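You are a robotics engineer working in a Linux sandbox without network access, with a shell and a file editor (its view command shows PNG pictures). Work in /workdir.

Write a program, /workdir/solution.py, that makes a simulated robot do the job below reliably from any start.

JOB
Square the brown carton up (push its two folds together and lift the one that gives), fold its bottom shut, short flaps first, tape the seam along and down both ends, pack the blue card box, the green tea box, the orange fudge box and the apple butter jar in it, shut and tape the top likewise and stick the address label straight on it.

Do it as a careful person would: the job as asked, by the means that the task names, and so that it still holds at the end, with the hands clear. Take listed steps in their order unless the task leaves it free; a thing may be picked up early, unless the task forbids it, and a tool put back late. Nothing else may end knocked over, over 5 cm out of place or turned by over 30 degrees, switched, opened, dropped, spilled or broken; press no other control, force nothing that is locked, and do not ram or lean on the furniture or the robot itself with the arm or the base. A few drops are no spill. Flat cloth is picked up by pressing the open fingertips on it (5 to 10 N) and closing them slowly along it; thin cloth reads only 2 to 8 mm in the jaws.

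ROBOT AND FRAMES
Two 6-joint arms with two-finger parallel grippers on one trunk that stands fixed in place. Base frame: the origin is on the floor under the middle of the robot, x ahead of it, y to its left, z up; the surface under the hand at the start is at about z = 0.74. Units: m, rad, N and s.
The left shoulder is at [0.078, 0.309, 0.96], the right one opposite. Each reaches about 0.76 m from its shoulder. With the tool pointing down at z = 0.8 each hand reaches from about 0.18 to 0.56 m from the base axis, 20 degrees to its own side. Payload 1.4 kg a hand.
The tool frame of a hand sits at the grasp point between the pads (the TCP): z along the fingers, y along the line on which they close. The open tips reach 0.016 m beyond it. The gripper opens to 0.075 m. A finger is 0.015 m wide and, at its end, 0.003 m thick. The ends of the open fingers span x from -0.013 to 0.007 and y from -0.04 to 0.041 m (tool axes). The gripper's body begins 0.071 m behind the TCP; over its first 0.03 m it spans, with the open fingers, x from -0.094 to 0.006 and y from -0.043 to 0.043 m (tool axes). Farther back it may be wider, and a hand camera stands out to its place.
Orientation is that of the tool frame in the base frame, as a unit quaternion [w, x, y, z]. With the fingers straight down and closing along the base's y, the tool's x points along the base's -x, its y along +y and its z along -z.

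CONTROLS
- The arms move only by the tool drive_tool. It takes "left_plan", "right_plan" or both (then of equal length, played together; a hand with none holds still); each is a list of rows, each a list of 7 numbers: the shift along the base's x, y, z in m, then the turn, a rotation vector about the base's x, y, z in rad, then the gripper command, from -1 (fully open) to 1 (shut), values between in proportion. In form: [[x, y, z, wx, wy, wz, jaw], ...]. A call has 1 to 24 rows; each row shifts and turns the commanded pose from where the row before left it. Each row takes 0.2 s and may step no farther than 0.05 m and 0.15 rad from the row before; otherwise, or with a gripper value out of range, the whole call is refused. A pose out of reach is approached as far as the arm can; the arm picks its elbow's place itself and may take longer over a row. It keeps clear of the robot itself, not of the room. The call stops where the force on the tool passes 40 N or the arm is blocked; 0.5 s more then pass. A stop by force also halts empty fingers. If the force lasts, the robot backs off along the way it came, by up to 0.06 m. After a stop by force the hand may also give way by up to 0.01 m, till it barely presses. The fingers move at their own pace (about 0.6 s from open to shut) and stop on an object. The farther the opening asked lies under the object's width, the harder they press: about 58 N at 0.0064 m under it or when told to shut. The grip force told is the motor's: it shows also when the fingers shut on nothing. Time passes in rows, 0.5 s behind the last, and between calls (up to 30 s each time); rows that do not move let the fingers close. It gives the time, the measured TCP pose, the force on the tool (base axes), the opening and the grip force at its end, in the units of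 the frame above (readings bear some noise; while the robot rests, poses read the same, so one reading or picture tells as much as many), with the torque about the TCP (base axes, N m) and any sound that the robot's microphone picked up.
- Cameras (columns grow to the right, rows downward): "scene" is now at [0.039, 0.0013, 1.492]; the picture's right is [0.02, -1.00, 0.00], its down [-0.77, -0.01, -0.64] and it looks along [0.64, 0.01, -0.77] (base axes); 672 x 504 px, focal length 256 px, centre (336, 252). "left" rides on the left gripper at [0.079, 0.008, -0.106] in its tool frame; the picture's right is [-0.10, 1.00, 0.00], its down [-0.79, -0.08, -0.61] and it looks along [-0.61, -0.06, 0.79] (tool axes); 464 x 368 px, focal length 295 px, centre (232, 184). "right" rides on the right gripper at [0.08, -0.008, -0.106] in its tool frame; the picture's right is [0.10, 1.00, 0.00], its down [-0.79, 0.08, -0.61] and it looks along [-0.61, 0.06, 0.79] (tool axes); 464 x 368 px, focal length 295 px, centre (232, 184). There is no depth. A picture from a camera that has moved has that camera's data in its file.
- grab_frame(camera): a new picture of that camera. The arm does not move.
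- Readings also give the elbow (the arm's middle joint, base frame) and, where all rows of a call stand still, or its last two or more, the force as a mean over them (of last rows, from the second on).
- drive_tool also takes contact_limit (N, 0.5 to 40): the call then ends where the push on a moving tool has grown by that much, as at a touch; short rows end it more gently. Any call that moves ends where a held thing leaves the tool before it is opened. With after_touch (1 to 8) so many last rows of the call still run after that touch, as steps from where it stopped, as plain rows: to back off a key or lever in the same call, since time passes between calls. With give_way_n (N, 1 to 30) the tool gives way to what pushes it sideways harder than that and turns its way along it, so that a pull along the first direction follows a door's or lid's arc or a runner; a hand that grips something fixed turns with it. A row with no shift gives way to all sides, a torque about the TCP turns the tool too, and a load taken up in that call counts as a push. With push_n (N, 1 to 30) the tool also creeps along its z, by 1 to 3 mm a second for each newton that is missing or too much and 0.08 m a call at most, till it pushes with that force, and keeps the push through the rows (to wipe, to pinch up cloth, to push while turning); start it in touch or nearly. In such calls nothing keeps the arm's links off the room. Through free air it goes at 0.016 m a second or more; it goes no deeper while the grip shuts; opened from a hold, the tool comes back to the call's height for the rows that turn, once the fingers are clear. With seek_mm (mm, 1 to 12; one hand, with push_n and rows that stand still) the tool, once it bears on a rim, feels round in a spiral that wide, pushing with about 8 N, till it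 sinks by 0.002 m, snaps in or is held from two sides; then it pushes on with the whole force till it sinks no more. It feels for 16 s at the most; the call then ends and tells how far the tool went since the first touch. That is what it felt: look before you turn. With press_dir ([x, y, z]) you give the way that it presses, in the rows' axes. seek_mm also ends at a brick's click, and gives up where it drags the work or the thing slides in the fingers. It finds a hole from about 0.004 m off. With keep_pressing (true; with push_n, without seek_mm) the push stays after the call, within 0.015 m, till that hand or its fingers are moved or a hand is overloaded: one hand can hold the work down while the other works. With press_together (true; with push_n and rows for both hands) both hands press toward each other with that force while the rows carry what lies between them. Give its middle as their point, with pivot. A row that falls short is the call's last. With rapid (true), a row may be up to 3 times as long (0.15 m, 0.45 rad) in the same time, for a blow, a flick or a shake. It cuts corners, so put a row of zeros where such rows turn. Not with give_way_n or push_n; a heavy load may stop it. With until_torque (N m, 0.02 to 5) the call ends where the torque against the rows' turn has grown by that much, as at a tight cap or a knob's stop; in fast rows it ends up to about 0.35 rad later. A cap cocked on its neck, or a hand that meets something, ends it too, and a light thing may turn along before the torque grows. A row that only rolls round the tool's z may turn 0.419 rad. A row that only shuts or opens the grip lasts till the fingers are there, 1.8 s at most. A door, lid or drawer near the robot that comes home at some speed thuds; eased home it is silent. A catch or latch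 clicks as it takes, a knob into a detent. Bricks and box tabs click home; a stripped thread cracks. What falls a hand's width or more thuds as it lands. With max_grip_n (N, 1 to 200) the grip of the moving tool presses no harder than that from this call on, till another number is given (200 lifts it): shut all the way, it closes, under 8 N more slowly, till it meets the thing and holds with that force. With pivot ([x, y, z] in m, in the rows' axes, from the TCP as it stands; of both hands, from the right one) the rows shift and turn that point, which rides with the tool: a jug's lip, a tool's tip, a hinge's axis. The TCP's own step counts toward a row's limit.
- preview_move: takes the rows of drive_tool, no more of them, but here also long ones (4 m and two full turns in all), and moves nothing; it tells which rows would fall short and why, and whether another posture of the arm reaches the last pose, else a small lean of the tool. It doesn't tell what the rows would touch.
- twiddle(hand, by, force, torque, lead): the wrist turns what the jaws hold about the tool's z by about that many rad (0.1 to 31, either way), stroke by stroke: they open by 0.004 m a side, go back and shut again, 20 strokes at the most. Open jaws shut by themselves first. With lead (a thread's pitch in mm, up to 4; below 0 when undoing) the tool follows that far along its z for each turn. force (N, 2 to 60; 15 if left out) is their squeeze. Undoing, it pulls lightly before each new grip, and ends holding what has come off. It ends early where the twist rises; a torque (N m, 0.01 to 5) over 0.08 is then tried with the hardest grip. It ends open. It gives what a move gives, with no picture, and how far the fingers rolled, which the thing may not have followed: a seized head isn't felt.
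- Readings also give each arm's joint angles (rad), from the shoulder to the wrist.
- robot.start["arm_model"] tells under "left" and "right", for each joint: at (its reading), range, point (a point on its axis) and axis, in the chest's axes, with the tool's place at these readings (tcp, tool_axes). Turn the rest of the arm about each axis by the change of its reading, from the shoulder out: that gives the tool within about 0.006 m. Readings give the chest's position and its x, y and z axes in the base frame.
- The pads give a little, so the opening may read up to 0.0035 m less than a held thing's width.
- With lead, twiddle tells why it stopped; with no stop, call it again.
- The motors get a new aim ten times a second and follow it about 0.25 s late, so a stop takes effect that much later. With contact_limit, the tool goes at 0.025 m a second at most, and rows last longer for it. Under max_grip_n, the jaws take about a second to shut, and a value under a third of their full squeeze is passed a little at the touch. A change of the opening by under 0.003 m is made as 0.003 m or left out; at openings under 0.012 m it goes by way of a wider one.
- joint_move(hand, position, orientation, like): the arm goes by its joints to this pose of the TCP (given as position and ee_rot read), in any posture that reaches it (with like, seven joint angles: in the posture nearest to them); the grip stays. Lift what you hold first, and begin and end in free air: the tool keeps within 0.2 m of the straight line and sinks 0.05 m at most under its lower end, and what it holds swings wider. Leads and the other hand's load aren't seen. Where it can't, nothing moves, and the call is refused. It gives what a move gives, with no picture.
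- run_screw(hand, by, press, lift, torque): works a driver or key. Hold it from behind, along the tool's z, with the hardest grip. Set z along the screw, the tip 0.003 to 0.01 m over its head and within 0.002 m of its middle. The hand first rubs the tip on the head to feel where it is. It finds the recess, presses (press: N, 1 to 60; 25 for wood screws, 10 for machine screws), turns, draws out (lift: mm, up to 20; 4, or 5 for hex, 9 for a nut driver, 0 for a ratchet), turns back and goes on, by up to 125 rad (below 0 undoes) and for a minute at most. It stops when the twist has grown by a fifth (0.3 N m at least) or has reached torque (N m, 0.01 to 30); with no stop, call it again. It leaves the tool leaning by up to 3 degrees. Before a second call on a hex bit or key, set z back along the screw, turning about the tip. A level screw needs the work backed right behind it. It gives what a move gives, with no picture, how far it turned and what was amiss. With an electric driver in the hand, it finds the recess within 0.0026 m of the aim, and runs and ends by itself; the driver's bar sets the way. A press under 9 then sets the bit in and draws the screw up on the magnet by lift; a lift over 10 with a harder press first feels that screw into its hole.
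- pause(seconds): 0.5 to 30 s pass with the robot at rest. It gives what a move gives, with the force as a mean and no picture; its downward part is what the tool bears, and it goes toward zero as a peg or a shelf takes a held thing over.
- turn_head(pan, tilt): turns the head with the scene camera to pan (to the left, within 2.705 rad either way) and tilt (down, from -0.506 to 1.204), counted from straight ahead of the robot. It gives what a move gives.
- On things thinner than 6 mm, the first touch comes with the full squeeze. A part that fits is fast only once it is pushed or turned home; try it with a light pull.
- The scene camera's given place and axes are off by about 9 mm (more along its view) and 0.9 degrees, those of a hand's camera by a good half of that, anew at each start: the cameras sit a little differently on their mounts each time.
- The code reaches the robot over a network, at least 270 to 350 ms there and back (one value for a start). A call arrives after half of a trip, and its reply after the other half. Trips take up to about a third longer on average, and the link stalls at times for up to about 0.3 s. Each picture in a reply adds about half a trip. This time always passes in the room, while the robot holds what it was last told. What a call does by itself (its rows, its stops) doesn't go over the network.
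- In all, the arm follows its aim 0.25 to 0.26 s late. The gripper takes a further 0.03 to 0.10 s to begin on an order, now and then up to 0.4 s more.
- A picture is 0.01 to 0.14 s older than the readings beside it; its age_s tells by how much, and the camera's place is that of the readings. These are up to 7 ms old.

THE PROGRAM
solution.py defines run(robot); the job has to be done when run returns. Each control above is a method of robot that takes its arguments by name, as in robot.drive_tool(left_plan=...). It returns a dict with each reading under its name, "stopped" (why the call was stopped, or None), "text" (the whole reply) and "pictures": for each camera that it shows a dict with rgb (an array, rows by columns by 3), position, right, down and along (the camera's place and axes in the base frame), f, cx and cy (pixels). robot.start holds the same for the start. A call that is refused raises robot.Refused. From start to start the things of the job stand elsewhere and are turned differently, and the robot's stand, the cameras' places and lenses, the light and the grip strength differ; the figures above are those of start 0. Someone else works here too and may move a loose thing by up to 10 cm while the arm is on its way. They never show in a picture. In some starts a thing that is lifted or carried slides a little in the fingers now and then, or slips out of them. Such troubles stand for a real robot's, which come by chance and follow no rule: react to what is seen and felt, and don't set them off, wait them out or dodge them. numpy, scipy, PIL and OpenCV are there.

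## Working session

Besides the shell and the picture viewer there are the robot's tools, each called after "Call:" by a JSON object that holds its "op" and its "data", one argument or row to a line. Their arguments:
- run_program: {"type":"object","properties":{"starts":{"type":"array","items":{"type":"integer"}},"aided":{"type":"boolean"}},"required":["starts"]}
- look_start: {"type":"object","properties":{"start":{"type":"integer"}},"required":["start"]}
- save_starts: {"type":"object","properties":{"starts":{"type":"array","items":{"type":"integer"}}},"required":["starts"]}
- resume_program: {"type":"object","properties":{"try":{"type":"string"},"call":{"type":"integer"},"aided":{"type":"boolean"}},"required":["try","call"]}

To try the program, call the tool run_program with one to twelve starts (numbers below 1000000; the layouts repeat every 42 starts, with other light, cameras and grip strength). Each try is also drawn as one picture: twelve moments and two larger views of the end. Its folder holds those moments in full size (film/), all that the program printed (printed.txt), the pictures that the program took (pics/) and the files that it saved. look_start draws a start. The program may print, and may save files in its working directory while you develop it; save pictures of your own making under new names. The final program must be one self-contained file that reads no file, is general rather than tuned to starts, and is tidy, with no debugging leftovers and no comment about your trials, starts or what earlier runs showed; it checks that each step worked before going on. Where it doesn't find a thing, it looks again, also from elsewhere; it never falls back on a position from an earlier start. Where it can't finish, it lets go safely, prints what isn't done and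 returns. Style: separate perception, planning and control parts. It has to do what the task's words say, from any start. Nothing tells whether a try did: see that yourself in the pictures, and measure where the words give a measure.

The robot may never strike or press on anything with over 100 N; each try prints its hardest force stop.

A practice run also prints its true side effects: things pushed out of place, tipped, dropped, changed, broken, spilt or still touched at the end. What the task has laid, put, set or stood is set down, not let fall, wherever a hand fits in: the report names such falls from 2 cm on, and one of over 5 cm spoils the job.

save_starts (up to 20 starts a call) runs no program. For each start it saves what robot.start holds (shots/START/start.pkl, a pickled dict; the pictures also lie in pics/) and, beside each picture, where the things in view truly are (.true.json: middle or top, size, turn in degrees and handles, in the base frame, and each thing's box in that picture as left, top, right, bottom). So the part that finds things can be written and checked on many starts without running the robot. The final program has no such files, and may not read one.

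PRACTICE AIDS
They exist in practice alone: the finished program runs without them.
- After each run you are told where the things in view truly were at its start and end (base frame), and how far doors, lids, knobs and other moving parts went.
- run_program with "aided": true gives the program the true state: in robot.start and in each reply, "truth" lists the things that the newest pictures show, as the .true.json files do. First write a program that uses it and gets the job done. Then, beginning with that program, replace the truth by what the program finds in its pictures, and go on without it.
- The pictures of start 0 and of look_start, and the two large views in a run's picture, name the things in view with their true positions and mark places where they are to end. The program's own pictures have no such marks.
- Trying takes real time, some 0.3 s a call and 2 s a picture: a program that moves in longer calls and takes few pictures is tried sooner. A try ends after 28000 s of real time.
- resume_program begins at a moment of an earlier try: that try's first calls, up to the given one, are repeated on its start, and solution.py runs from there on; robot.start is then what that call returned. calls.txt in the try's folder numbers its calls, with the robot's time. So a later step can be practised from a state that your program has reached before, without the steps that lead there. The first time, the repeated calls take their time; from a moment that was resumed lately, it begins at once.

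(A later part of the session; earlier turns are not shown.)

Call:
{"op": "run_program", "data": {
  "starts": [78,79,80,81,82,83,84,85,86,87,88,89],
  "aided": true
}}

```text
start 78: the program ran to its end; ended at 1168 s after 579 calls; force stops 0; side effects: none; picture: runs/106_start78/film.png
truly, at the start (base frame, m): brown carton middle [0.315, -0.186, 0.742], turned -72.0 degrees; blue card box middle [0.393, -0.004, 0.75], turned -173.0 degrees; brown carton inside top [0.273, -0.2, 0.823], turned -72.0 degrees; green tea box middle [0.301, 0.277, 0.759], turned 173.0 degrees; orange fudge box middle [0.407, 0.176, 0.755], turned 103.0 degrees; apple butter jar middle [0.403, 0.087, 0.764], turned 162.0 degrees; address label middle [0.525, 0.151, 0.815], turned -112.0 degrees; brown carton left wall middle [0.306, -0.158, 0.748], turned to 2.0 degrees (shut 90.0, open 0.0); brown carton left top flap middle [0.389, -0.131, 0.748], turned to 0.0 degrees (shut 90.0, open 0.0); brown carton front top flap middle [0.402, -0.158, 0.742], turned to 0.0 degrees (shut 90.0, open 0.0); brown carton left bottom flap middle [0.223, -0.185, 0.748], turned to 0.0 degrees (shut 90.0, open 0.0); brown carton front bottom flap middle [0.228, -0.215, 0.742], turned to 0.0 degrees (shut 90.0, open 0.0); brown carton back wall middle [0.364, -0.339, 0.751], turned to 178.0 degrees (shut 90.0, open 0.0); brown carton back top flap middle [0.451, -0.311, 0.751], turned to 0.0 degrees (shut 90.0, open 0.0); brown carton back bottom flap middle [0.277, -0.367, 0.751], turned to 0.0 degrees (shut 90.0, open 0.0); label feeder middle [0.549, 0.141, 0.777], turned -112.0 degrees
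truly, at the end (base frame, m): brown carton middle [0.522, -0.083, 0.792], turned -55.0 degrees; blue card box middle [0.226, -0.089, 0.75], turned 74.0 degrees; brown carton inside top [0.455, -0.13, 0.748], turned -55.0 degrees; green tea box middle [0.301, 0.277, 0.759], turned 173.0 degrees; orange fudge box middle [0.407, 0.176, 0.755], turned 103.0 degrees; apple butter jar middle [0.31, 0.084, 0.764], turned 162.0 degrees; address label middle [0.525, 0.151, 0.815], turned -112.0 degrees; red tape gun middle [0.412, -0.565, 0.769], turned 27.0 degrees
truly, parts that move: brown carton left wall turns from 90 (shut) to 0 (open) degrees: 2 at the start, 2 to 135 on the way, 87.7 at the end; brown carton left top flap turns from 90 (shut) to 0 (open) degrees: 0 at the start, 0 to 0.1 on the way, 0.1 at the end; brown carton front top flap turns from 90 (shut) to 0 (open) degrees: 0 at the start, -2.1 to 2.5 on the way, 1.4 at the end; brown carton left bottom flap turns from 90 (shut) to 0 (open) degrees: 0 at the start, 0 to 112.2 on the way, 89.9 at the end; brown carton front bottom flap turns from 90 (shut) to 0 (open) degrees: 0 at the start, -2.3 to 90.8 on the way, 90.2 at the end; brown carton back wall turns from 90 (shut) to 0 (open) degrees: 178 at the start, 45 to 178 on the way, 92.3 at the end; brown carton back top flap turns from 90 (shut) to 0 (open) degrees: 0 at the start, 0 to 3.3 on the way, 1.2 at the end; brown carton back bottom flap turns from 90 (shut) to 0 (open) degrees: 0 at the start, -2.1 to 90.3 on the way, 90.2 at the end
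@97 Trying to make room: stopped in row 24 (left hand): the held thing left the tool; the commanded pose is now the measured one.
@533 Trying to pack the blue card box: moved.
@553 Trying to pack the blue card box: stopped in row 3 (right hand): the held thing left the tool; the commanded pose is now the measured one.
@565 ["right hand out of reach, approached as far as the arm can: row 3 (row 3: the arm would meet the robot's body; short by 0.006 m and 0.0 rad)"]
@565 Trying to pack the blue card box: the right arm fell short.
@575 ["right hand out of reach, approached as far as the arm can: row 3 (row 3: the arm would meet the robot's body; short by 0.008 m and 0.0 rad)"]
@575 Trying to pack the blue card box: the right arm fell short.
@579 Not done: pack the blue card box; pack the green tea box; pack the orange fudge box; pack the apple butter jar; fold the top shut; tape the top; stick the label on; put the tape gun back.

start 79: the program ran to its end; ended at 1885 s after 919 calls; force stops 0; side effects: none; picture: runs/106_start79/film.png
truly, at the start (base frame, m): blue card box middle [0.328, 0.029, 0.75], turned -52.0 degrees; brown carton inside top [0.312, -0.229, 0.823], turned -70.0 degrees; green tea box middle [0.39, 0.223, 0.759], turned -176.0 degrees; orange fudge box middle [0.429, 0.137, 0.755], turned 164.0 degrees; apple butter jar middle [0.448, 0.015, 0.764], turned 122.0 degrees; address label middle [0.533, 0.162, 0.815], turned -96.0 degrees; brown carton left wall middle [0.343, -0.185, 0.748], turned to 2.0 degrees (shut 90.0, open 0.0); brown carton left bottom flap middle [0.261, -0.215, 0.748], turned to 0.0 degrees (shut 90.0, open 0.0); brown carton front bottom flap middle [0.268, -0.244, 0.742], turned to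 0.0 degrees (shut 90.0, open 0.0); brown carton left top flap middle [0.425, -0.155, 0.748], turned to 0.0 degrees (shut 90.0, open 0.0); brown carton front top flap middle [0.439, -0.182, 0.742], turned to 0.0 degrees (shut 90.0, open 0.0); brown carton back wall middle [0.408, -0.364, 0.751], turned to 178.0 degrees (shut 90.0, open 0.0); brown carton back bottom flap middle [0.322, -0.395, 0.751], turned to 0.0 degrees (shut 90.0, open 0.0); brown carton back top flap middle [0.494, -0.332, 0.751], turned to 0.0 degrees (shut 90.0, open 0.0); label feeder middle [0.559, 0.16, 0.777], turned -96.0 degrees; leaflet middle [0.723, -0.323, 0.873], turned -93.0 degrees
truly, at the end (base frame, m): apple butter jar middle [0.486, -0.068, 0.791], turned -65.0 degrees; address label middle [0.433, -0.109, 0.845], turned -141.0 degrees; red tape gun middle [0.412, -0.61, 0.769], turned 20.0 degrees
truly, parts that move: brown carton left wall turns from 90 (shut) to 0 (open) degrees: 2 at the start, 2 to 135 on the way, 89.5 at the end; brown carton left bottom flap turns from 90 (shut) to 0 (open) degrees: 0 at the start, 0 to 112 on the way, 89.7 at the end; brown carton front bottom flap turns from 90 (shut) to 0 (open) degrees: 0 at the start, -1.5 to 90.7 on the way, 90 at the end; brown carton left top flap turns from 90 (shut) to 0 (open) degrees: 0 at the start, -2 to 106.8 on the way, 89.9 at the end; brown carton front top flap turns from 90 (shut) to 0 (open) degrees: 0 at the start, -2.1 to 90.3 on the way, 90.2 at the end; brown carton back wall turns from 90 (shut) to 0 (open) degrees: 178 at the start, 45 to 178 on the way, 90.5 at the end; brown carton back bottom flap turns from 90 (shut) to 0 (open) degrees: 0 at the start, -2 to 90.3 on the way, 90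 at the end; brown carton back top flap turns from 90 (shut) to 0 (open) degrees: 0 at the start, -1.6 to 90.8 on the way, 90.2 at the end
@341 Trying to tape the bottom: stopped in row 5 (right hand): the held thing left the tool; the commanded pose is now the measured one.
@763 Trying to tape the top: stopped in row 4 (right hand): the held thing left the tool; the commanded pose is now the measured one.
@919 The carton is packed, taped and labelled.

start 80: the program ran to its end; ended at 1782 s after 915 calls; force stops 0; side effects: none; picture: runs/106_start80/film.png
truly, at the start (base frame, m): blue card box middle [0.368, 0.051, 0.75], turned -157.0 degrees; brown carton inside top [0.457, -0.141, 0.823], turned -103.0 degrees; green tea box middle [0.469, 0.179, 0.759], turned -91.0 degrees; orange fudge box middle [0.506, 0.055, 0.755], turned -4.0 degrees; apple butter jar middle [0.659, -0.012, 0.764], turned -146.0 degrees; address label middle [0.647, 0.106, 0.815], turned -66.0 degrees; brown carton front bottom flap middle [0.412, -0.13, 0.742], turned to 0.0 degrees (shut 90.0, open 0.0); brown carton left bottom flap middle [0.422, -0.102, 0.748], turned to 0.0 degrees (shut 90.0, open 0.0); brown carton back bottom flap middle [0.375, -0.286, 0.751], turned to 0.0 degrees (shut 90.0, open 0.0); brown carton left wall middle [0.507, -0.121, 0.748], turned to 2.0 degrees (shut 90.0, open 0.0); brown carton back wall middle [0.464, -0.307, 0.751], turned to 178.0 degrees (shut 90.0, open 0.0); brown carton left top flap middle [0.592, -0.141, 0.748], turned to 0.0 degrees (shut 90.0, open 0.0); brown carton front top flap middle [0.589, -0.171, 0.742], turned to 0.0 degrees (shut 90.0, open 0.0); brown carton back top flap middle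 [0.553, -0.327, 0.751], turned to 0.0 degrees (shut 90.0, open 0.0)
truly, at the end (base frame, m): apple butter jar middle [0.484, -0.104, 0.791], turned -148.0 degrees; address label middle [0.484, -0.105, 0.845], turned -142.0 degrees
truly, parts that move: brown carton front bottom flap turns from 90 (shut) to 0 (open) degrees: 0 at the start, -1.1 to 90.5 on the way, 90 at the end; brown carton left bottom flap turns from 90 (shut) to 0 (open) degrees: 0 at the start, 0 to 113.3 on the way, 89.7 at the end; brown carton back bottom flap turns from 90 (shut) to 0 (open) degrees: 0 at the start, -2 to 90.3 on the way, 90 at the end; brown carton left wall turns from 90 (shut) to 0 (open) degrees: 2 at the start, 2 to 135 on the way, 91.2 at the end; brown carton back wall turns from 90 (shut) to 0 (open) degrees: 178 at the start, 45 to 178 on the way, 88.8 at the end; brown carton left top flap turns from 90 (shut) to 0 (open) degrees: 0 at the start, -2 to 106.8 on the way, 89.9 at the end; brown carton front top flap turns from 90 (shut) to 0 (open) degrees: 0 at the start, -2.1 to 90.3 on the way, 90.2 at the end; brown carton back top flap turns from 90 (shut) to 0 (open) degrees: 0 at the start, -1.5 to 90.9 on the way, 90.2 at the end
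@622 Trying to pack the apple butter jar: the apple butter jar is not in the jaws.
@915 The carton is packed, taped and labelled.

start 81: the program ran to its end; ended at 1266 s after 635 calls; force stops 0; side effects: care jar was dropped, not set down; apple butter jar was let fall 7 cm into its place; picture: runs/106_start81/film.png
truly, at the start (base frame, m): brown carton middle [0.42, -0.12, 0.742], turned -90.0 degrees; blue card box middle [0.431, 0.102, 0.75], turned -94.0 degrees; brown carton inside top [0.375, -0.12, 0.823], turned -90.0 degrees; green tea box middle [0.389, 0.196, 0.759], turned -10.0 degrees; orange fudge box middle [0.404, 0.286, 0.755], turned 135.0 degrees; apple butter jar middle [0.591, -0.025, 0.764], turned -81.0 degrees; address label middle [0.565, 0.14, 0.815], turned -90.0 degrees; brown carton left bottom flap middle [0.333, -0.09, 0.748], turned to 0.0 degrees (shut 90.0, open 0.0); brown carton front bottom flap middle [0.329, -0.12, 0.742], turned to 0.0 degrees (shut 90.0, open 0.0); brown carton left wall middle [0.42, -0.09, 0.748], turned to 2.0 degrees (shut 90.0, open 0.0); brown carton back bottom flap middle [0.329, -0.28, 0.751], turned to 0.0 degrees (shut 90.0, open 0.0); brown carton left top flap middle [0.507, -0.09, 0.748], turned to 0.0 degrees (shut 90.0, open 0.0); brown carton back wall middle [0.42, -0.28, 0.751], turned to 178.0 degrees (shut 90.0, open 0.0); brown carton front top flap middle [0.511, -0.12, 0.742], turned to 0.0 degrees (shut 90.0, open 0.0); label feeder middle [0.591, 0.14, 0.777], turned -90.0 degrees; brown carton back top flap middle [0.511, -0.28, 0.751], turned to 0.0 degrees (shut 90.0, open 0.0)
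truly, at the end (base frame, m): brown carton middle [0.52, -0.066, 0.792], turned -52.0 degrees; blue card box middle [0.488, -0.091, 0.757], turned 128.0 degrees; orange fudge box middle [0.423, -0.127, 0.8], turned -52.0 degrees; apple butter jar middle [0.462, 0.152, 0.764], turned -93.0 degrees; address label middle [0.565, 0.14, 0.815], turned -90.0 degrees; red tape gun middle [0.428, -0.585, 0.769], turned 34.0 degrees
truly, parts that move: brown carton left bottom flap turns from 90 (shut) to 0 (open) degrees: 0 at the start, 0 to 114.3 on the way, 89.8 at the end; brown carton front bottom flap turns from 90 (shut) to 0 (open) degrees: 0 at the start, -0.1 to 91.1 on the way, 90.1 at the end; brown carton left wall turns from 90 (shut) to 0 (open) degrees: 2 at the start, 2 to 135 on the way, 88.5 at the end; brown carton back bottom flap turns from 90 (shut) to 0 (open) degrees: 0 at the start, -2 to 90.3 on the way, 90.1 at the end; brown carton left top flap turns from 90 (shut) to 0 (open) degrees: 0 at the start, -2.2 to 0 on the way, -1.5 at the end; brown carton back wall turns from 90 (shut) to 0 (open) degrees: 178 at the start, 45 to 178 on the way, 91.5 at the end; brown carton front top flap turns from 90 (shut) to 0 (open) degrees: 0 at the start, -2 to 1.6 on the way, 1.3 at the end; brown carton back top flap turns from 90 (shut) to 0 (open) degrees: 0 at the start, -1.5 to 3.6 on the way, -1.5 at the end
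@599 Trying to pack the apple butter jar: stopped in row 19 (left hand): the held thing left the tool; the commanded pose is now the measured one.
@608 Trying to pack the apple butter jar: moved.
@623 Trying to pack the apple butter jar: the apple butter jar is not in the jaws.
@631 Trying to pack the apple butter jar: moved.
@635 Not done: pack the apple butter jar; fold the top shut; tape the top; stick the label on; put the tape gun back.

start 82: the program ran to its end; ended at 1849 s after 937 calls; force stops 0; side effects: none; picture: runs/106_start82/film.png
truly, at the start (base frame, m): brown carton middle [0.369, -0.182, 0.742], turned -87.0 degrees; blue card box middle [0.308, 0.025, 0.75], turned -135.0 degrees; brown carton inside top [0.325, -0.185, 0.823], turned -87.0 degrees; green tea box middle [0.296, 0.237, 0.759], turned -145.0 degrees; orange fudge box middle [0.445, 0.237, 0.755], turned -52.0 degrees; apple butter jar middle [0.412, 0.08, 0.764], turned 49.0 degrees; address label middle [0.532, 0.059, 0.815], turned -67.0 degrees; brown carton left wall middle [0.368, -0.152, 0.748], turned to 2.0 degrees (shut 90.0, open 0.0); brown carton left bottom flap middle [0.28, -0.157, 0.748], turned to 0.0 degrees (shut 90.0, open 0.0); brown carton front bottom flap middle [0.278, -0.187, 0.742], turned to 0.0 degrees (shut 90.0, open 0.0); brown carton left top flap middle [0.455, -0.148, 0.748], turned to 0.0 degrees (shut 90.0, open 0.0); brown carton front top flap middle [0.46, -0.177, 0.742], turned to 0.0 degrees (shut 90.0, open 0.0); brown carton back wall middle [0.378, -0.342, 0.751], turned to 178.0 degrees (shut 90.0, open 0.0); brown carton back bottom flap middle [0.287, -0.347, 0.751], turned to 0.0 degrees (shut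 90.0, open 0.0); brown carton back top flap middle [0.469, -0.337, 0.751], turned to 0.0 degrees (shut 90.0, open 0.0); label feeder middle [0.556, 0.069, 0.777], turned -67.0 degrees
truly, at the end (base frame, m): brown carton middle [0.53, -0.073, 0.792], turned -51.0 degrees; apple butter jar middle [0.491, -0.097, 0.791], turned -167.0 degrees; address label middle [0.49, -0.102, 0.847], turned -142.0 degrees; red tape gun middle [0.419, -0.56, 0.769], turned -2.0 degrees
truly, parts that move: brown carton left wall turns from 90 (shut) to 0 (open) degrees: 2 at the start, 2 to 135 on the way, 89.7 at the end; brown carton left bottom flap turns from 90 (shut) to 0 (open) degrees: 0 at the start, 0 to 113.4 on the way, 89.7 at the end; brown carton front bottom flap turns from 90 (shut) to 0 (open) degrees: 0 at the start, -1.7 to 90.7 on the way, 90 at the end; brown carton left top flap turns from 90 (shut) to 0 (open) degrees: 0 at the start, -1.3 to 106.8 on the way, 90 at the end; brown carton front top flap turns from 90 (shut) to 0 (open) degrees: 0 at the start, -2.9 to 90.4 on the way, 90.3 at the end; brown carton back wall turns from 90 (shut) to 0 (open) degrees: 178 at the start, 45 to 178 on the way, 90.3 at the end; brown carton back bottom flap turns from 90 (shut) to 0 (open) degrees: 0 at the start, -3.1 to 90.3 on the way, 90 at the end; brown carton back top flap turns from 90 (shut) to 0 (open) degrees: 0 at the start, -1.4 to 90.9 on the way, 87.4 at the end
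@552 Trying to pack the green tea box: stopped in row 4 (right hand): the held thing left the tool; the commanded pose is now the measured one.
@937 The carton is packed, taped and labelled.

start 83: the program ran to its end; ended at 1886 s after 934 calls; force stops 0; side effects: none; picture: runs/106_start83/film.png
truly, at the start (base frame, m): blue card box middle [0.326, -0.007, 0.75], turned -173.0 degrees; brown carton inside top [0.371, -0.262, 0.823], turned -76.0 degrees; green tea box middle [0.372, 0.12, 0.759], turned 117.0 degrees; orange fudge box middle [0.463, -0.002, 0.755], turned -133.0 degrees; apple butter jar middle [0.612, 0.161, 0.764], turned 105.0 degrees; address label middle [0.58, -0.002, 0.815], turned -80.0 degrees; brown carton left bottom flap middle [0.322, -0.243, 0.748], turned to 0.0 degrees (shut 90.0, open 0.0); brown carton front bottom flap middle [0.326, -0.274, 0.742], turned to 0.0 degrees (shut 90.0, open 0.0); brown carton left wall middle [0.407, -0.222, 0.748], turned to 2.0 degrees (shut 90.0, open 0.0); brown carton left top flap middle [0.492, -0.201, 0.748], turned to 0.0 degrees (shut 90.0, open 0.0); brown carton back bottom flap middle [0.365, -0.429, 0.751], turned to 0.0 degrees (shut 90.0, open 0.0); brown carton front top flap middle [0.503, -0.229, 0.742], turned to 0.0 degrees (shut 90.0, open 0.0); brown carton back wall middle [0.454, -0.406, 0.751], turned to 178.0 degrees (shut 90.0, open 0.0); brown carton back top flap middle [0.542, -0.384, 0.751], turned to 0.0 degrees (shut 90.0, open 0.0); label feeder middle [0.605, 0.002, 0.777], turned -80.0 degrees
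truly, at the end (base frame, m): apple butter jar middle [0.5, -0.102, 0.791], turned -151.0 degrees; address label middle [0.489, -0.102, 0.845], turned -143.0 degrees
truly, parts that move: brown carton left bottom flap turns from 90 (shut) to 0 (open) degrees: 0 at the start, 0 to 113.8 on the way, 89.7 at the end; brown carton front bottom flap turns from 90 (shut) to 0 (open) degrees: 0 at the start, -0.3 to 91.2 on the way, 90 at the end; brown carton left wall turns from 90 (shut) to 0 (open) degrees: 2 at the start, 2 to 135 on the way, 88.7 at the end; brown carton left top flap turns from 90 (shut) to 0 (open) degrees: 0 at the start, -1.4 to 106.7 on the way, 89.9 at the end; brown carton back bottom flap turns from 90 (shut) to 0 (open) degrees: 0 at the start, -2.2 to 90.3 on the way, 90 at the end; brown carton front top flap turns from 90 (shut) to 0 (open) degrees: 0 at the start, -2.1 to 90.3 on the way, 90.2 at the end; brown carton back wall turns from 90 (shut) to 0 (open) degrees: 178 at the start, 45 to 178 on the way, 91.3 at the end; brown carton back top flap turns from 90 (shut) to 0 (open) degrees: 0 at the start, -1.5 to 90.7 on the way, 90.2 at the end
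@934 The carton is packed, taped and labelled.

start 84: the program ran to its end; ended at 1438 s after 714 calls; force stops 0; side effects: none; picture: runs/106_start84/film.png
truly, at the start (base frame, m): blue card box middle [0.436, -0.005, 0.75], turned 36.0 degrees; brown carton inside top [0.443, -0.213, 0.823], turned -97.0 degrees; green tea box middle [0.46, 0.165, 0.759], turned 30.0 degrees; orange fudge box middle [0.564, 0.06, 0.755], turned -81.0 degrees; apple butter jar middle [0.575, 0.272, 0.764], turned -55.0 degrees; address label middle [0.712, 0.038, 0.815], turned -98.0 degrees; brown carton left bottom flap middle [0.404, -0.178, 0.748], turned to 0.0 degrees (shut 90.0, open 0.0); brown carton front bottom flap middle [0.397, -0.207, 0.742], turned to 0.0 degrees (shut 90.0, open 0.0); brown carton left wall middle [0.491, -0.189, 0.748], turned to 2.0 degrees (shut 90.0, open 0.0); brown carton back bottom flap middle [0.376, -0.365, 0.751], turned to 0.0 degrees (shut 90.0, open 0.0); brown carton back wall middle [0.467, -0.377, 0.751], turned to 178.0 degrees (shut 90.0, open 0.0); brown carton left top flap middle [0.578, -0.2, 0.748], turned to 0.0 degrees (shut 90.0, open 0.0); brown carton front top flap middle [0.578, -0.23, 0.742], turned to 0.0 degrees (shut 90.0, open 0.0); brown carton back top flap middle [0.557, -0.389, 0.751], turned to 0.0 degrees (shut 90.0, open 0.0)
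truly, at the end (base frame, m): brown carton middle [0.53, -0.058, 0.792], turned -51.0 degrees; blue card box middle [0.488, -0.086, 0.757], turned -50.0 degrees; brown carton inside top [0.466, -0.109, 0.748], turned -51.0 degrees; green tea box middle [0.431, -0.112, 0.766], turned -50.0 degrees; orange fudge box middle [0.564, 0.06, 0.755], turned -81.0 degrees; apple butter jar middle [0.575, 0.272, 0.764], turned -55.0 degrees; address label middle [0.712, 0.038, 0.815], turned -98.0 degrees
truly, parts that move: brown carton left bottom flap turns from 90 (shut) to 0 (open) degrees: 0 at the start, 0 to 113.8 on the way, 89.9 at the end; brown carton front bottom flap turns from 90 (shut) to 0 (open) degrees: 0 at the start, -0.1 to 91 on the way, 90.1 at the end; brown carton left wall turns from 90 (shut) to 0 (open) degrees: 2 at the start, 2 to 135 on the way, 89 at the end; brown carton back bottom flap turns from 90 (shut) to 0 (open) degrees: 0 at the start, -2 to 90.3 on the way, 90.2 at the end; brown carton back wall turns from 90 (shut) to 0 (open) degrees: 178 at the start, 45 to 178 on the way, 91 at the end; brown carton left top flap turns from 90 (shut) to 0 (open) degrees: 0 at the start, -1.6 to 0 on the way, -1.5 at the end; brown carton front top flap turns from 90 (shut) to 0 (open) degrees: 0 at the start, -2.1 to 2.2 on the way, 0.5 at the end; brown carton back top flap turns from 90 (shut) to 0 (open) degrees: 0 at the start, -0.5 to 4.4 on the way, 0 at the end
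@403 ['right hand out of reach, approached as far as the arm can: row 1 (row 1: the arm would meet the other arm; short by 0.01 m and 0.035 rad)']
@403 Trying to tape the bottom: the right arm fell short.
@651 Trying to pack the orange fudge box: there is no place for the orange fudge box.
@670 Trying to pack the orange fudge box: moved.
@690 ['left hand out of reach, approached as far as the arm can: row 11 (row 11: the arm would meet the other arm; short by 0.028 m and 0.07 rad)']
@690 Trying to pack the orange fudge box: the left arm fell short.
@709 Trying to pack the orange fudge box: there is no place for the orange fudge box.
@714 Not done: pack the orange fudge box; pack the apple butter jar; fold the top shut; tape the top; stick the label on; put the tape gun back.

start 85: the program ran to its end; ended at 1794 s after 890 calls; force stops 0; side effects: none; picture: runs/106_start85/film.png
truly, at the start (base frame, m): brown carton middle [0.37, -0.12, 0.742], turned -90.0 degrees; blue card box middle [0.244, 0.107, 0.75], turned -179.0 degrees; brown carton inside top [0.325, -0.12, 0.823], turned -90.0 degrees; green tea box middle [0.381, 0.152, 0.759], turned -2.0 degrees; orange fudge box middle [0.44, 0.25, 0.755], turned 19.0 degrees; apple butter jar middle [0.415, 0.077, 0.764], turned -105.0 degrees; address label middle [0.515, 0.14, 0.815], turned -90.0 degrees; brown carton left bottom flap middle [0.283, -0.09, 0.748], turned to 0.0 degrees (shut 90.0, open 0.0); brown carton front bottom flap middle [0.279, -0.12, 0.742], turned to 0.0 degrees (shut 90.0, open 0.0); brown carton left wall middle [0.37, -0.09, 0.748], turned to 2.0 degrees (shut 90.0, open 0.0); brown carton back bottom flap middle [0.279, -0.28, 0.751], turned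 to 0.0 degrees (shut 90.0, open 0.0); brown carton back wall middle [0.37, -0.28, 0.751], turned to 178.0 degrees (shut 90.0, open 0.0); brown carton left top flap middle [0.457, -0.09, 0.748], turned to 0.0 degrees (shut 90.0, open 0.0); brown carton front top flap middle [0.461, -0.12, 0.742], turned to 0.0 degrees (shut 90.0, open 0.0); label feeder middle [0.541, 0.14, 0.777], turned -90.0 degrees; brown carton back top flap middle [0.461, -0.28, 0.751], turned to 0.0 degrees (shut 90.0, open 0.0)
truly, at the end (base frame, m): apple butter jar middle [0.491, -0.098, 0.791], turned 40.0 degrees; address label middle [0.437, -0.131, 0.845], turned -143.0 degrees; red tape gun middle [0.383, -0.536, 0.769], turned 9.0 degrees
truly, parts that move: brown carton left bottom flap turns from 90 (shut) to 0 (open) degrees: 0 at the start, 0 to 114.6 on the way, 89.7 at the end; brown carton front bottom flap turns from 90 (shut) to 0 (open) degrees: 0 at the start, -0.1 to 91 on the way, 90 at the end; brown carton left wall turns from 90 (shut) to 0 (open) degrees: 2 at the start, 2 to 135 on the way, 88.3 at the end; brown carton back bottom flap turns from 90 (shut) to 0 (open) degrees: 0 at the start, -2 to 90.3 on the way, 90 at the end; brown carton back wall turns from 90 (shut) to 0 (open) degrees: 178 at the start, 45 to 178 on the way, 91.7 at the end; brown carton left top flap turns from 90 (shut) to 0 (open) degrees: 0 at the start, -3.4 to 106.6 on the way, 89.9 at the end; brown carton front top flap turns from 90 (shut) to 0 (open) degrees: 0 at the start, -2.1 to 90.3 on the way, 90.2 at the end; brown carton back top flap turns from 90 (shut) to 0 (open) degrees: 0 at the start, -1.6 to 90.5 on the way, 90.2 at the end
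@890 The carton is packed, taped and labelled.

start 86: the program ran to its end; ended at 1675 s after 860 calls; force stops 0; side effects: none; picture: runs/106_start86/film.png
truly, at the start (base frame, m): blue card box middle [0.394, 0.15, 0.75], turned 123.0 degrees; brown carton inside top [0.421, -0.137, 0.823], turned -97.0 degrees; green tea box middle [0.422, 0.303, 0.759], turned 22.0 degrees; orange fudge box middle [0.514, 0.112, 0.755], turned -155.0 degrees; apple butter jar middle [0.563, 0.23, 0.764], turned 166.0 degrees; address label middle [0.672, 0.128, 0.815], turned -122.0 degrees; brown carton left bottom flap middle [0.382, -0.102, 0.748], turned to 0.0 degrees (shut 90.0, open 0.0); brown carton front bottom flap middle [0.375, -0.131, 0.742], turned to 0.0 degrees (shut 90.0, open 0.0); brown carton left wall middle [0.469, -0.113, 0.748], turned to 2.0 degrees (shut 90.0, open 0.0); brown carton back bottom flap middle [0.354, -0.29, 0.751], turned to 0.0 degrees (shut 90.0, open 0.0); brown carton back wall middle [0.445, -0.301, 0.751], turned to 178.0 degrees (shut 90.0, open 0.0); brown carton left top flap middle [0.556, -0.124, 0.748], turned to 0.0 degrees (shut 90.0, open 0.0); brown carton front top flap middle [0.556, -0.154, 0.742], turned to 0.0 degrees (shut 90.0, open 0.0); brown carton back top flap middle [0.535, -0.313, 0.751], turned to 0.0 degrees (shut 90.0, open 0.0)
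truly, at the end (base frame, m): apple butter jar middle [0.49, -0.099, 0.791], turned -84.0 degrees; address label middle [0.481, -0.097, 0.845], turned -145.0 degrees
truly, parts that move: brown carton left bottom flap turns from 90 (shut) to 0 (open) degrees: 0 at the start, 0 to 112.5 on the way, 89.7 at the end; brown carton front bottom flap turns from 90 (shut) to 0 (open) degrees: 0 at the start, -0.1 to 90.6 on the way, 90 at the end; brown carton left wall turns from 90 (shut) to 0 (open) degrees: 2 at the start, 2 to 135 on the way, 90.6 at the end; brown carton back bottom flap turns from 90 (shut) to 0 (open) degrees: 0 at the start, -2 to 90.3 on the way, 90 at the end; brown carton back wall turns from 90 (shut) to 0 (open) degrees: 178 at the start, 45 to 178 on the way, 89.4 at the end; brown carton left top flap turns from 90 (shut) to 0 (open) degrees: 0 at the start, -2.4 to 106.8 on the way, 89.9 at the end; brown carton front top flap turns from 90 (shut) to 0 (open) degrees: 0 at the start, -2.3 to 90.3 on the way, 90.2 at the end; brown carton back top flap turns from 90 (shut) to 0 (open) degrees: 0 at the start, -1.2 to 91.1 on the way, 90.1 at the end
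@860 The carton is packed, taped and labelled.

start 87: the program ran to its end; ended at 1800 s after 891 calls; force stops 0; side effects: none; picture: runs/106_start87/film.png
truly, at the start (base frame, m): brown carton middle [0.475, -0.194, 0.742], turned -79.0 degrees; blue card box middle [0.364, -0.001, 0.75], turned 37.0 degrees; brown carton inside top [0.431, -0.203, 0.823], turned -79.0 degrees; green tea box middle [0.314, 0.116, 0.759], turned -23.0 degrees; orange fudge box middle [0.463, 0.196, 0.755], turned 121.0 degrees; apple butter jar middle [0.355, 0.218, 0.764], turned -108.0 degrees; address label middle [0.601, 0.063, 0.815], turned -120.0 degrees; brown carton left bottom flap middle [0.383, -0.182, 0.748], turned to 0.0 degrees (shut 90.0, open 0.0); brown carton front bottom flap middle [0.385, -0.212, 0.742], turned to 0.0 degrees (shut 90.0, open 0.0); brown carton left wall middle [0.469, -0.164, 0.748], turned to 2.0 degrees (shut 90.0, open 0.0); brown carton left top flap middle [0.555, -0.147, 0.748], turned to 0.0 degrees (shut 90.0, open 0.0); brown carton back bottom flap middle [0.417, -0.369, 0.751], turned to 0.0 degrees (shut 90.0, open 0.0); brown carton front top flap middle [0.564, -0.176, 0.742], turned to 0.0 degrees (shut 90.0, open 0.0); brown carton back wall middle [0.507, -0.351, 0.751], turned to 178.0 degrees (shut 90.0, open 0.0); brown carton back top flap middle [0.596, -0.333, 0.751], turned to 0.0 degrees (shut 90.0, open 0.0); label feeder middle [0.624, 0.05, 0.777], turned -120.0 degrees
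truly, at the end (base frame, m): apple butter jar middle [0.489, -0.072, 0.791], turned 39.0 degrees; address label middle [0.432, -0.119, 0.845], turned -142.0 degrees
truly, parts that move: brown carton left bottom flap turns from 90 (shut) to 0 (open) degrees: 0 at the start, 0 to 113.3 on the way, 89.7 at the end; brown carton front bottom flap turns from 90 (shut) to 0 (open) degrees: 0 at the start, -0.2 to 90.8 on the way, 90 at the end; brown carton left wall turns from 90 (shut) to 0 (open) degrees: 2 at the start, 2 to 135 on the way, 89 at the end; brown carton left top flap turns from 90 (shut) to 0 (open) degrees: 0 at the start, -3.6 to 106.2 on the way, 89.9 at the end; brown carton back bottom flap turns from 90 (shut) to 0 (open) degrees: 0 at the start, -2 to 90.3 on the way, 90 at the end; brown carton front top flap turns from 90 (shut) to 0 (open) degrees: 0 at the start, -2.1 to 90.3 on the way, 90.2 at the end; brown carton back wall turns from 90 (shut) to 0 (open) degrees: 178 at the start, 45 to 178 on the way, 91 at the end; brown carton back top flap turns from 90 (shut) to 0 (open) degrees: 0 at the start, -1.5 to 90.5 on the way, 90.2 at the end
@891 The carton is packed, taped and labelled.

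start 88: the program ran to its end; ended at 2133 s after 1107 calls; force stops 0; side effects: none; picture: runs/106_start88/film.png
truly, at the start (base frame, m): blue card box middle [0.323, 0.049, 0.75], turned 89.0 degrees; brown carton inside top [0.427, -0.145, 0.823], turned -78.0 degrees; green tea box middle [0.36, 0.28, 0.759], turned -124.0 degrees; orange fudge box middle [0.621, 0.199, 0.755], turned -133.0 degrees; apple butter jar middle [0.417, 0.053, 0.764], turned -8.0 degrees; address label middle [0.629, 0.071, 0.815], turned -84.0 degrees; brown carton front bottom flap middle [0.381, -0.155, 0.742], turned to 0.0 degrees (shut 90.0, open 0.0); brown carton left bottom flap middle [0.379, -0.125, 0.748], turned to 0.0 degrees (shut 90.0, open 0.0); brown carton back bottom flap middle [0.414, -0.312, 0.751], turned to 0.0 degrees (shut 90.0, open 0.0); brown carton left wall middle [0.464, -0.107, 0.748], turned to 2.0 degrees (shut 90.0, open 0.0); brown carton back wall middle [0.504, -0.292, 0.751], turned to 178.0 degrees (shut 90.0, open 0.0); brown carton left top flap middle [0.55, -0.088, 0.748], turned to 0.0 degrees (shut 90.0, open 0.0); brown carton front top flap middle [0.56, -0.117, 0.742], turned to 0.0 degrees (shut 90.0, open 0.0); brown carton back top flap middle [0.593, -0.273, 0.751], turned to 0.0 degrees (shut 90.0, open 0.0); leaflet middle [0.755, -0.248, 0.873], turned -89.0 degrees
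truly, at the end (base frame, m): apple butter jar middle [0.507, -0.078, 0.791], turned -64.0 degrees; address label middle [0.629, 0.071, 0.815], turned -84.0 degrees
truly, parts that move: brown carton front bottom flap turns from 90 (shut) to 0 (open) degrees: 0 at the start, -0.1 to 90.6 on the way, 90 at the end; brown carton left bottom flap turns from 90 (shut) to 0 (open) degrees: 0 at the start, 0 to 113.4 on the way, 89.7 at the end; brown carton back bottom flap turns from 90 (shut) to 0 (open) degrees: 0 at the start, -2 to 90.3 on the way, 90 at the end; brown carton left wall turns from 90 (shut) to 0 (open) degrees: 2 at the start, 2 to 135 on the way, 90.3 at the end; brown carton back wall turns from 90 (shut) to 0 (open) degrees: 178 at the start, 45 to 178 on the way, 89.7 at the end; brown carton left top flap turns from 90 (shut) to 0 (open) degrees: 0 at the start, -1.8 to 106.8 on the way, 90 at the end; brown carton front top flap turns from 90 (shut) to 0 (open) degrees: 0 at the start, -2.1 to 90.3 on the way, 90.3 at the end; brown carton back top flap turns from 90 (shut) to 0 (open) degrees: 0 at the start, -3.3 to 90.8 on the way, 90.2 at the end
@814 Trying to tape the top: the tape has not stuck all the way.
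@914 Trying to tape the top: the tape has not stuck all the way.
@1008 Trying to tape the top: the tape has not stuck all the way.
@1105 Trying to tape the top: the tape has not stuck all the way.
@1107 Not done: tape the top; stick the label on; put the tape gun back.

start 89: the program ran to its end; ended at 1737 s after 874 calls; force stops 0; side effects: none; picture: runs/106_start89/film.png
truly, at the start (base frame, m): blue card box middle [0.323, 0.122, 0.75], turned -119.0 degrees; brown carton inside top [0.398, -0.103, 0.823], turned -107.0 degrees; green tea box middle [0.377, 0.308, 0.759], turned 168.0 degrees; orange fudge box middle [0.481, 0.25, 0.755], turned -106.0 degrees; apple butter jar middle [0.423, 0.156, 0.764], turned 43.0 degrees; address label middle [0.622, 0.143, 0.815], turned -112.0 degrees; brown carton front bottom flap middle [0.353, -0.089, 0.742], turned to 0.0 degrees (shut 90.0, open 0.0); brown carton left bottom flap middle [0.366, -0.062, 0.748], turned to 0.0 degrees (shut 90.0, open 0.0); brown carton back bottom flap middle [0.306, -0.242, 0.751], turned to 0.0 degrees (shut 90.0, open 0.0); brown carton left wall middle [0.449, -0.087, 0.748], turned to 2.0 degrees (shut 90.0, open 0.0); brown carton back wall middle [0.393, -0.269, 0.751], turned to 178.0 degrees (shut 90.0, open 0.0); brown carton left top flap middle [0.533, -0.113, 0.748], turned to 0.0 degrees (shut 90.0, open 0.0); brown carton front top flap middle [0.528, -0.143, 0.742], turned to 0.0 degrees (shut 90.0, open 0.0); brown carton back top flap middle [0.48, -0.296, 0.751], turned to 0.0 degrees (shut 90.0, open 0.0)
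truly, at the end (base frame, m): brown carton middle [0.538, -0.084, 0.792], turned -57.0 degrees; apple butter jar middle [0.496, -0.109, 0.791], turned -157.0 degrees; address label middle [0.439, -0.141, 0.845], turned -146.0 degrees
truly, parts that move: brown carton front bottom flap turns from 90 (shut) to 0 (open) degrees: 0 at the start, -0.3 to 91.1 on the way, 90 at the end; brown carton left bottom flap turns from 90 (shut) to 0 (open) degrees: 0 at the start, 0 to 113.3 on the way, 89.7 at the end; brown carton back bottom flap turns from 90 (shut) to 0 (open) degrees: 0 at the start, -2.7 to 90.3 on the way, 90 at the end; brown carton left wall turns from 90 (shut) to 0 (open) degrees: 2 at the start, 2 to 135 on the way, 88.8 at the end; brown carton back wall turns from 90 (shut) to 0 (open) degrees: 178 at the start, 45 to 178 on the way, 91.2 at the end; brown carton left top flap turns from 90 (shut) to 0 (open) degrees: 0 at the start, -2.4 to 106.7 on the way, 89.9 at the end; brown carton front top flap turns from 90 (shut) to 0 (open) degrees: 0 at the start, -2.1 to 90.3 on the way, 90.2 at the end; brown carton back top flap turns from 90 (shut) to 0 (open) degrees: 0 at the start, -1.5 to 90.6 on the way, 90.2 at the end
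@874 The carton is packed, taped and labelled.
```

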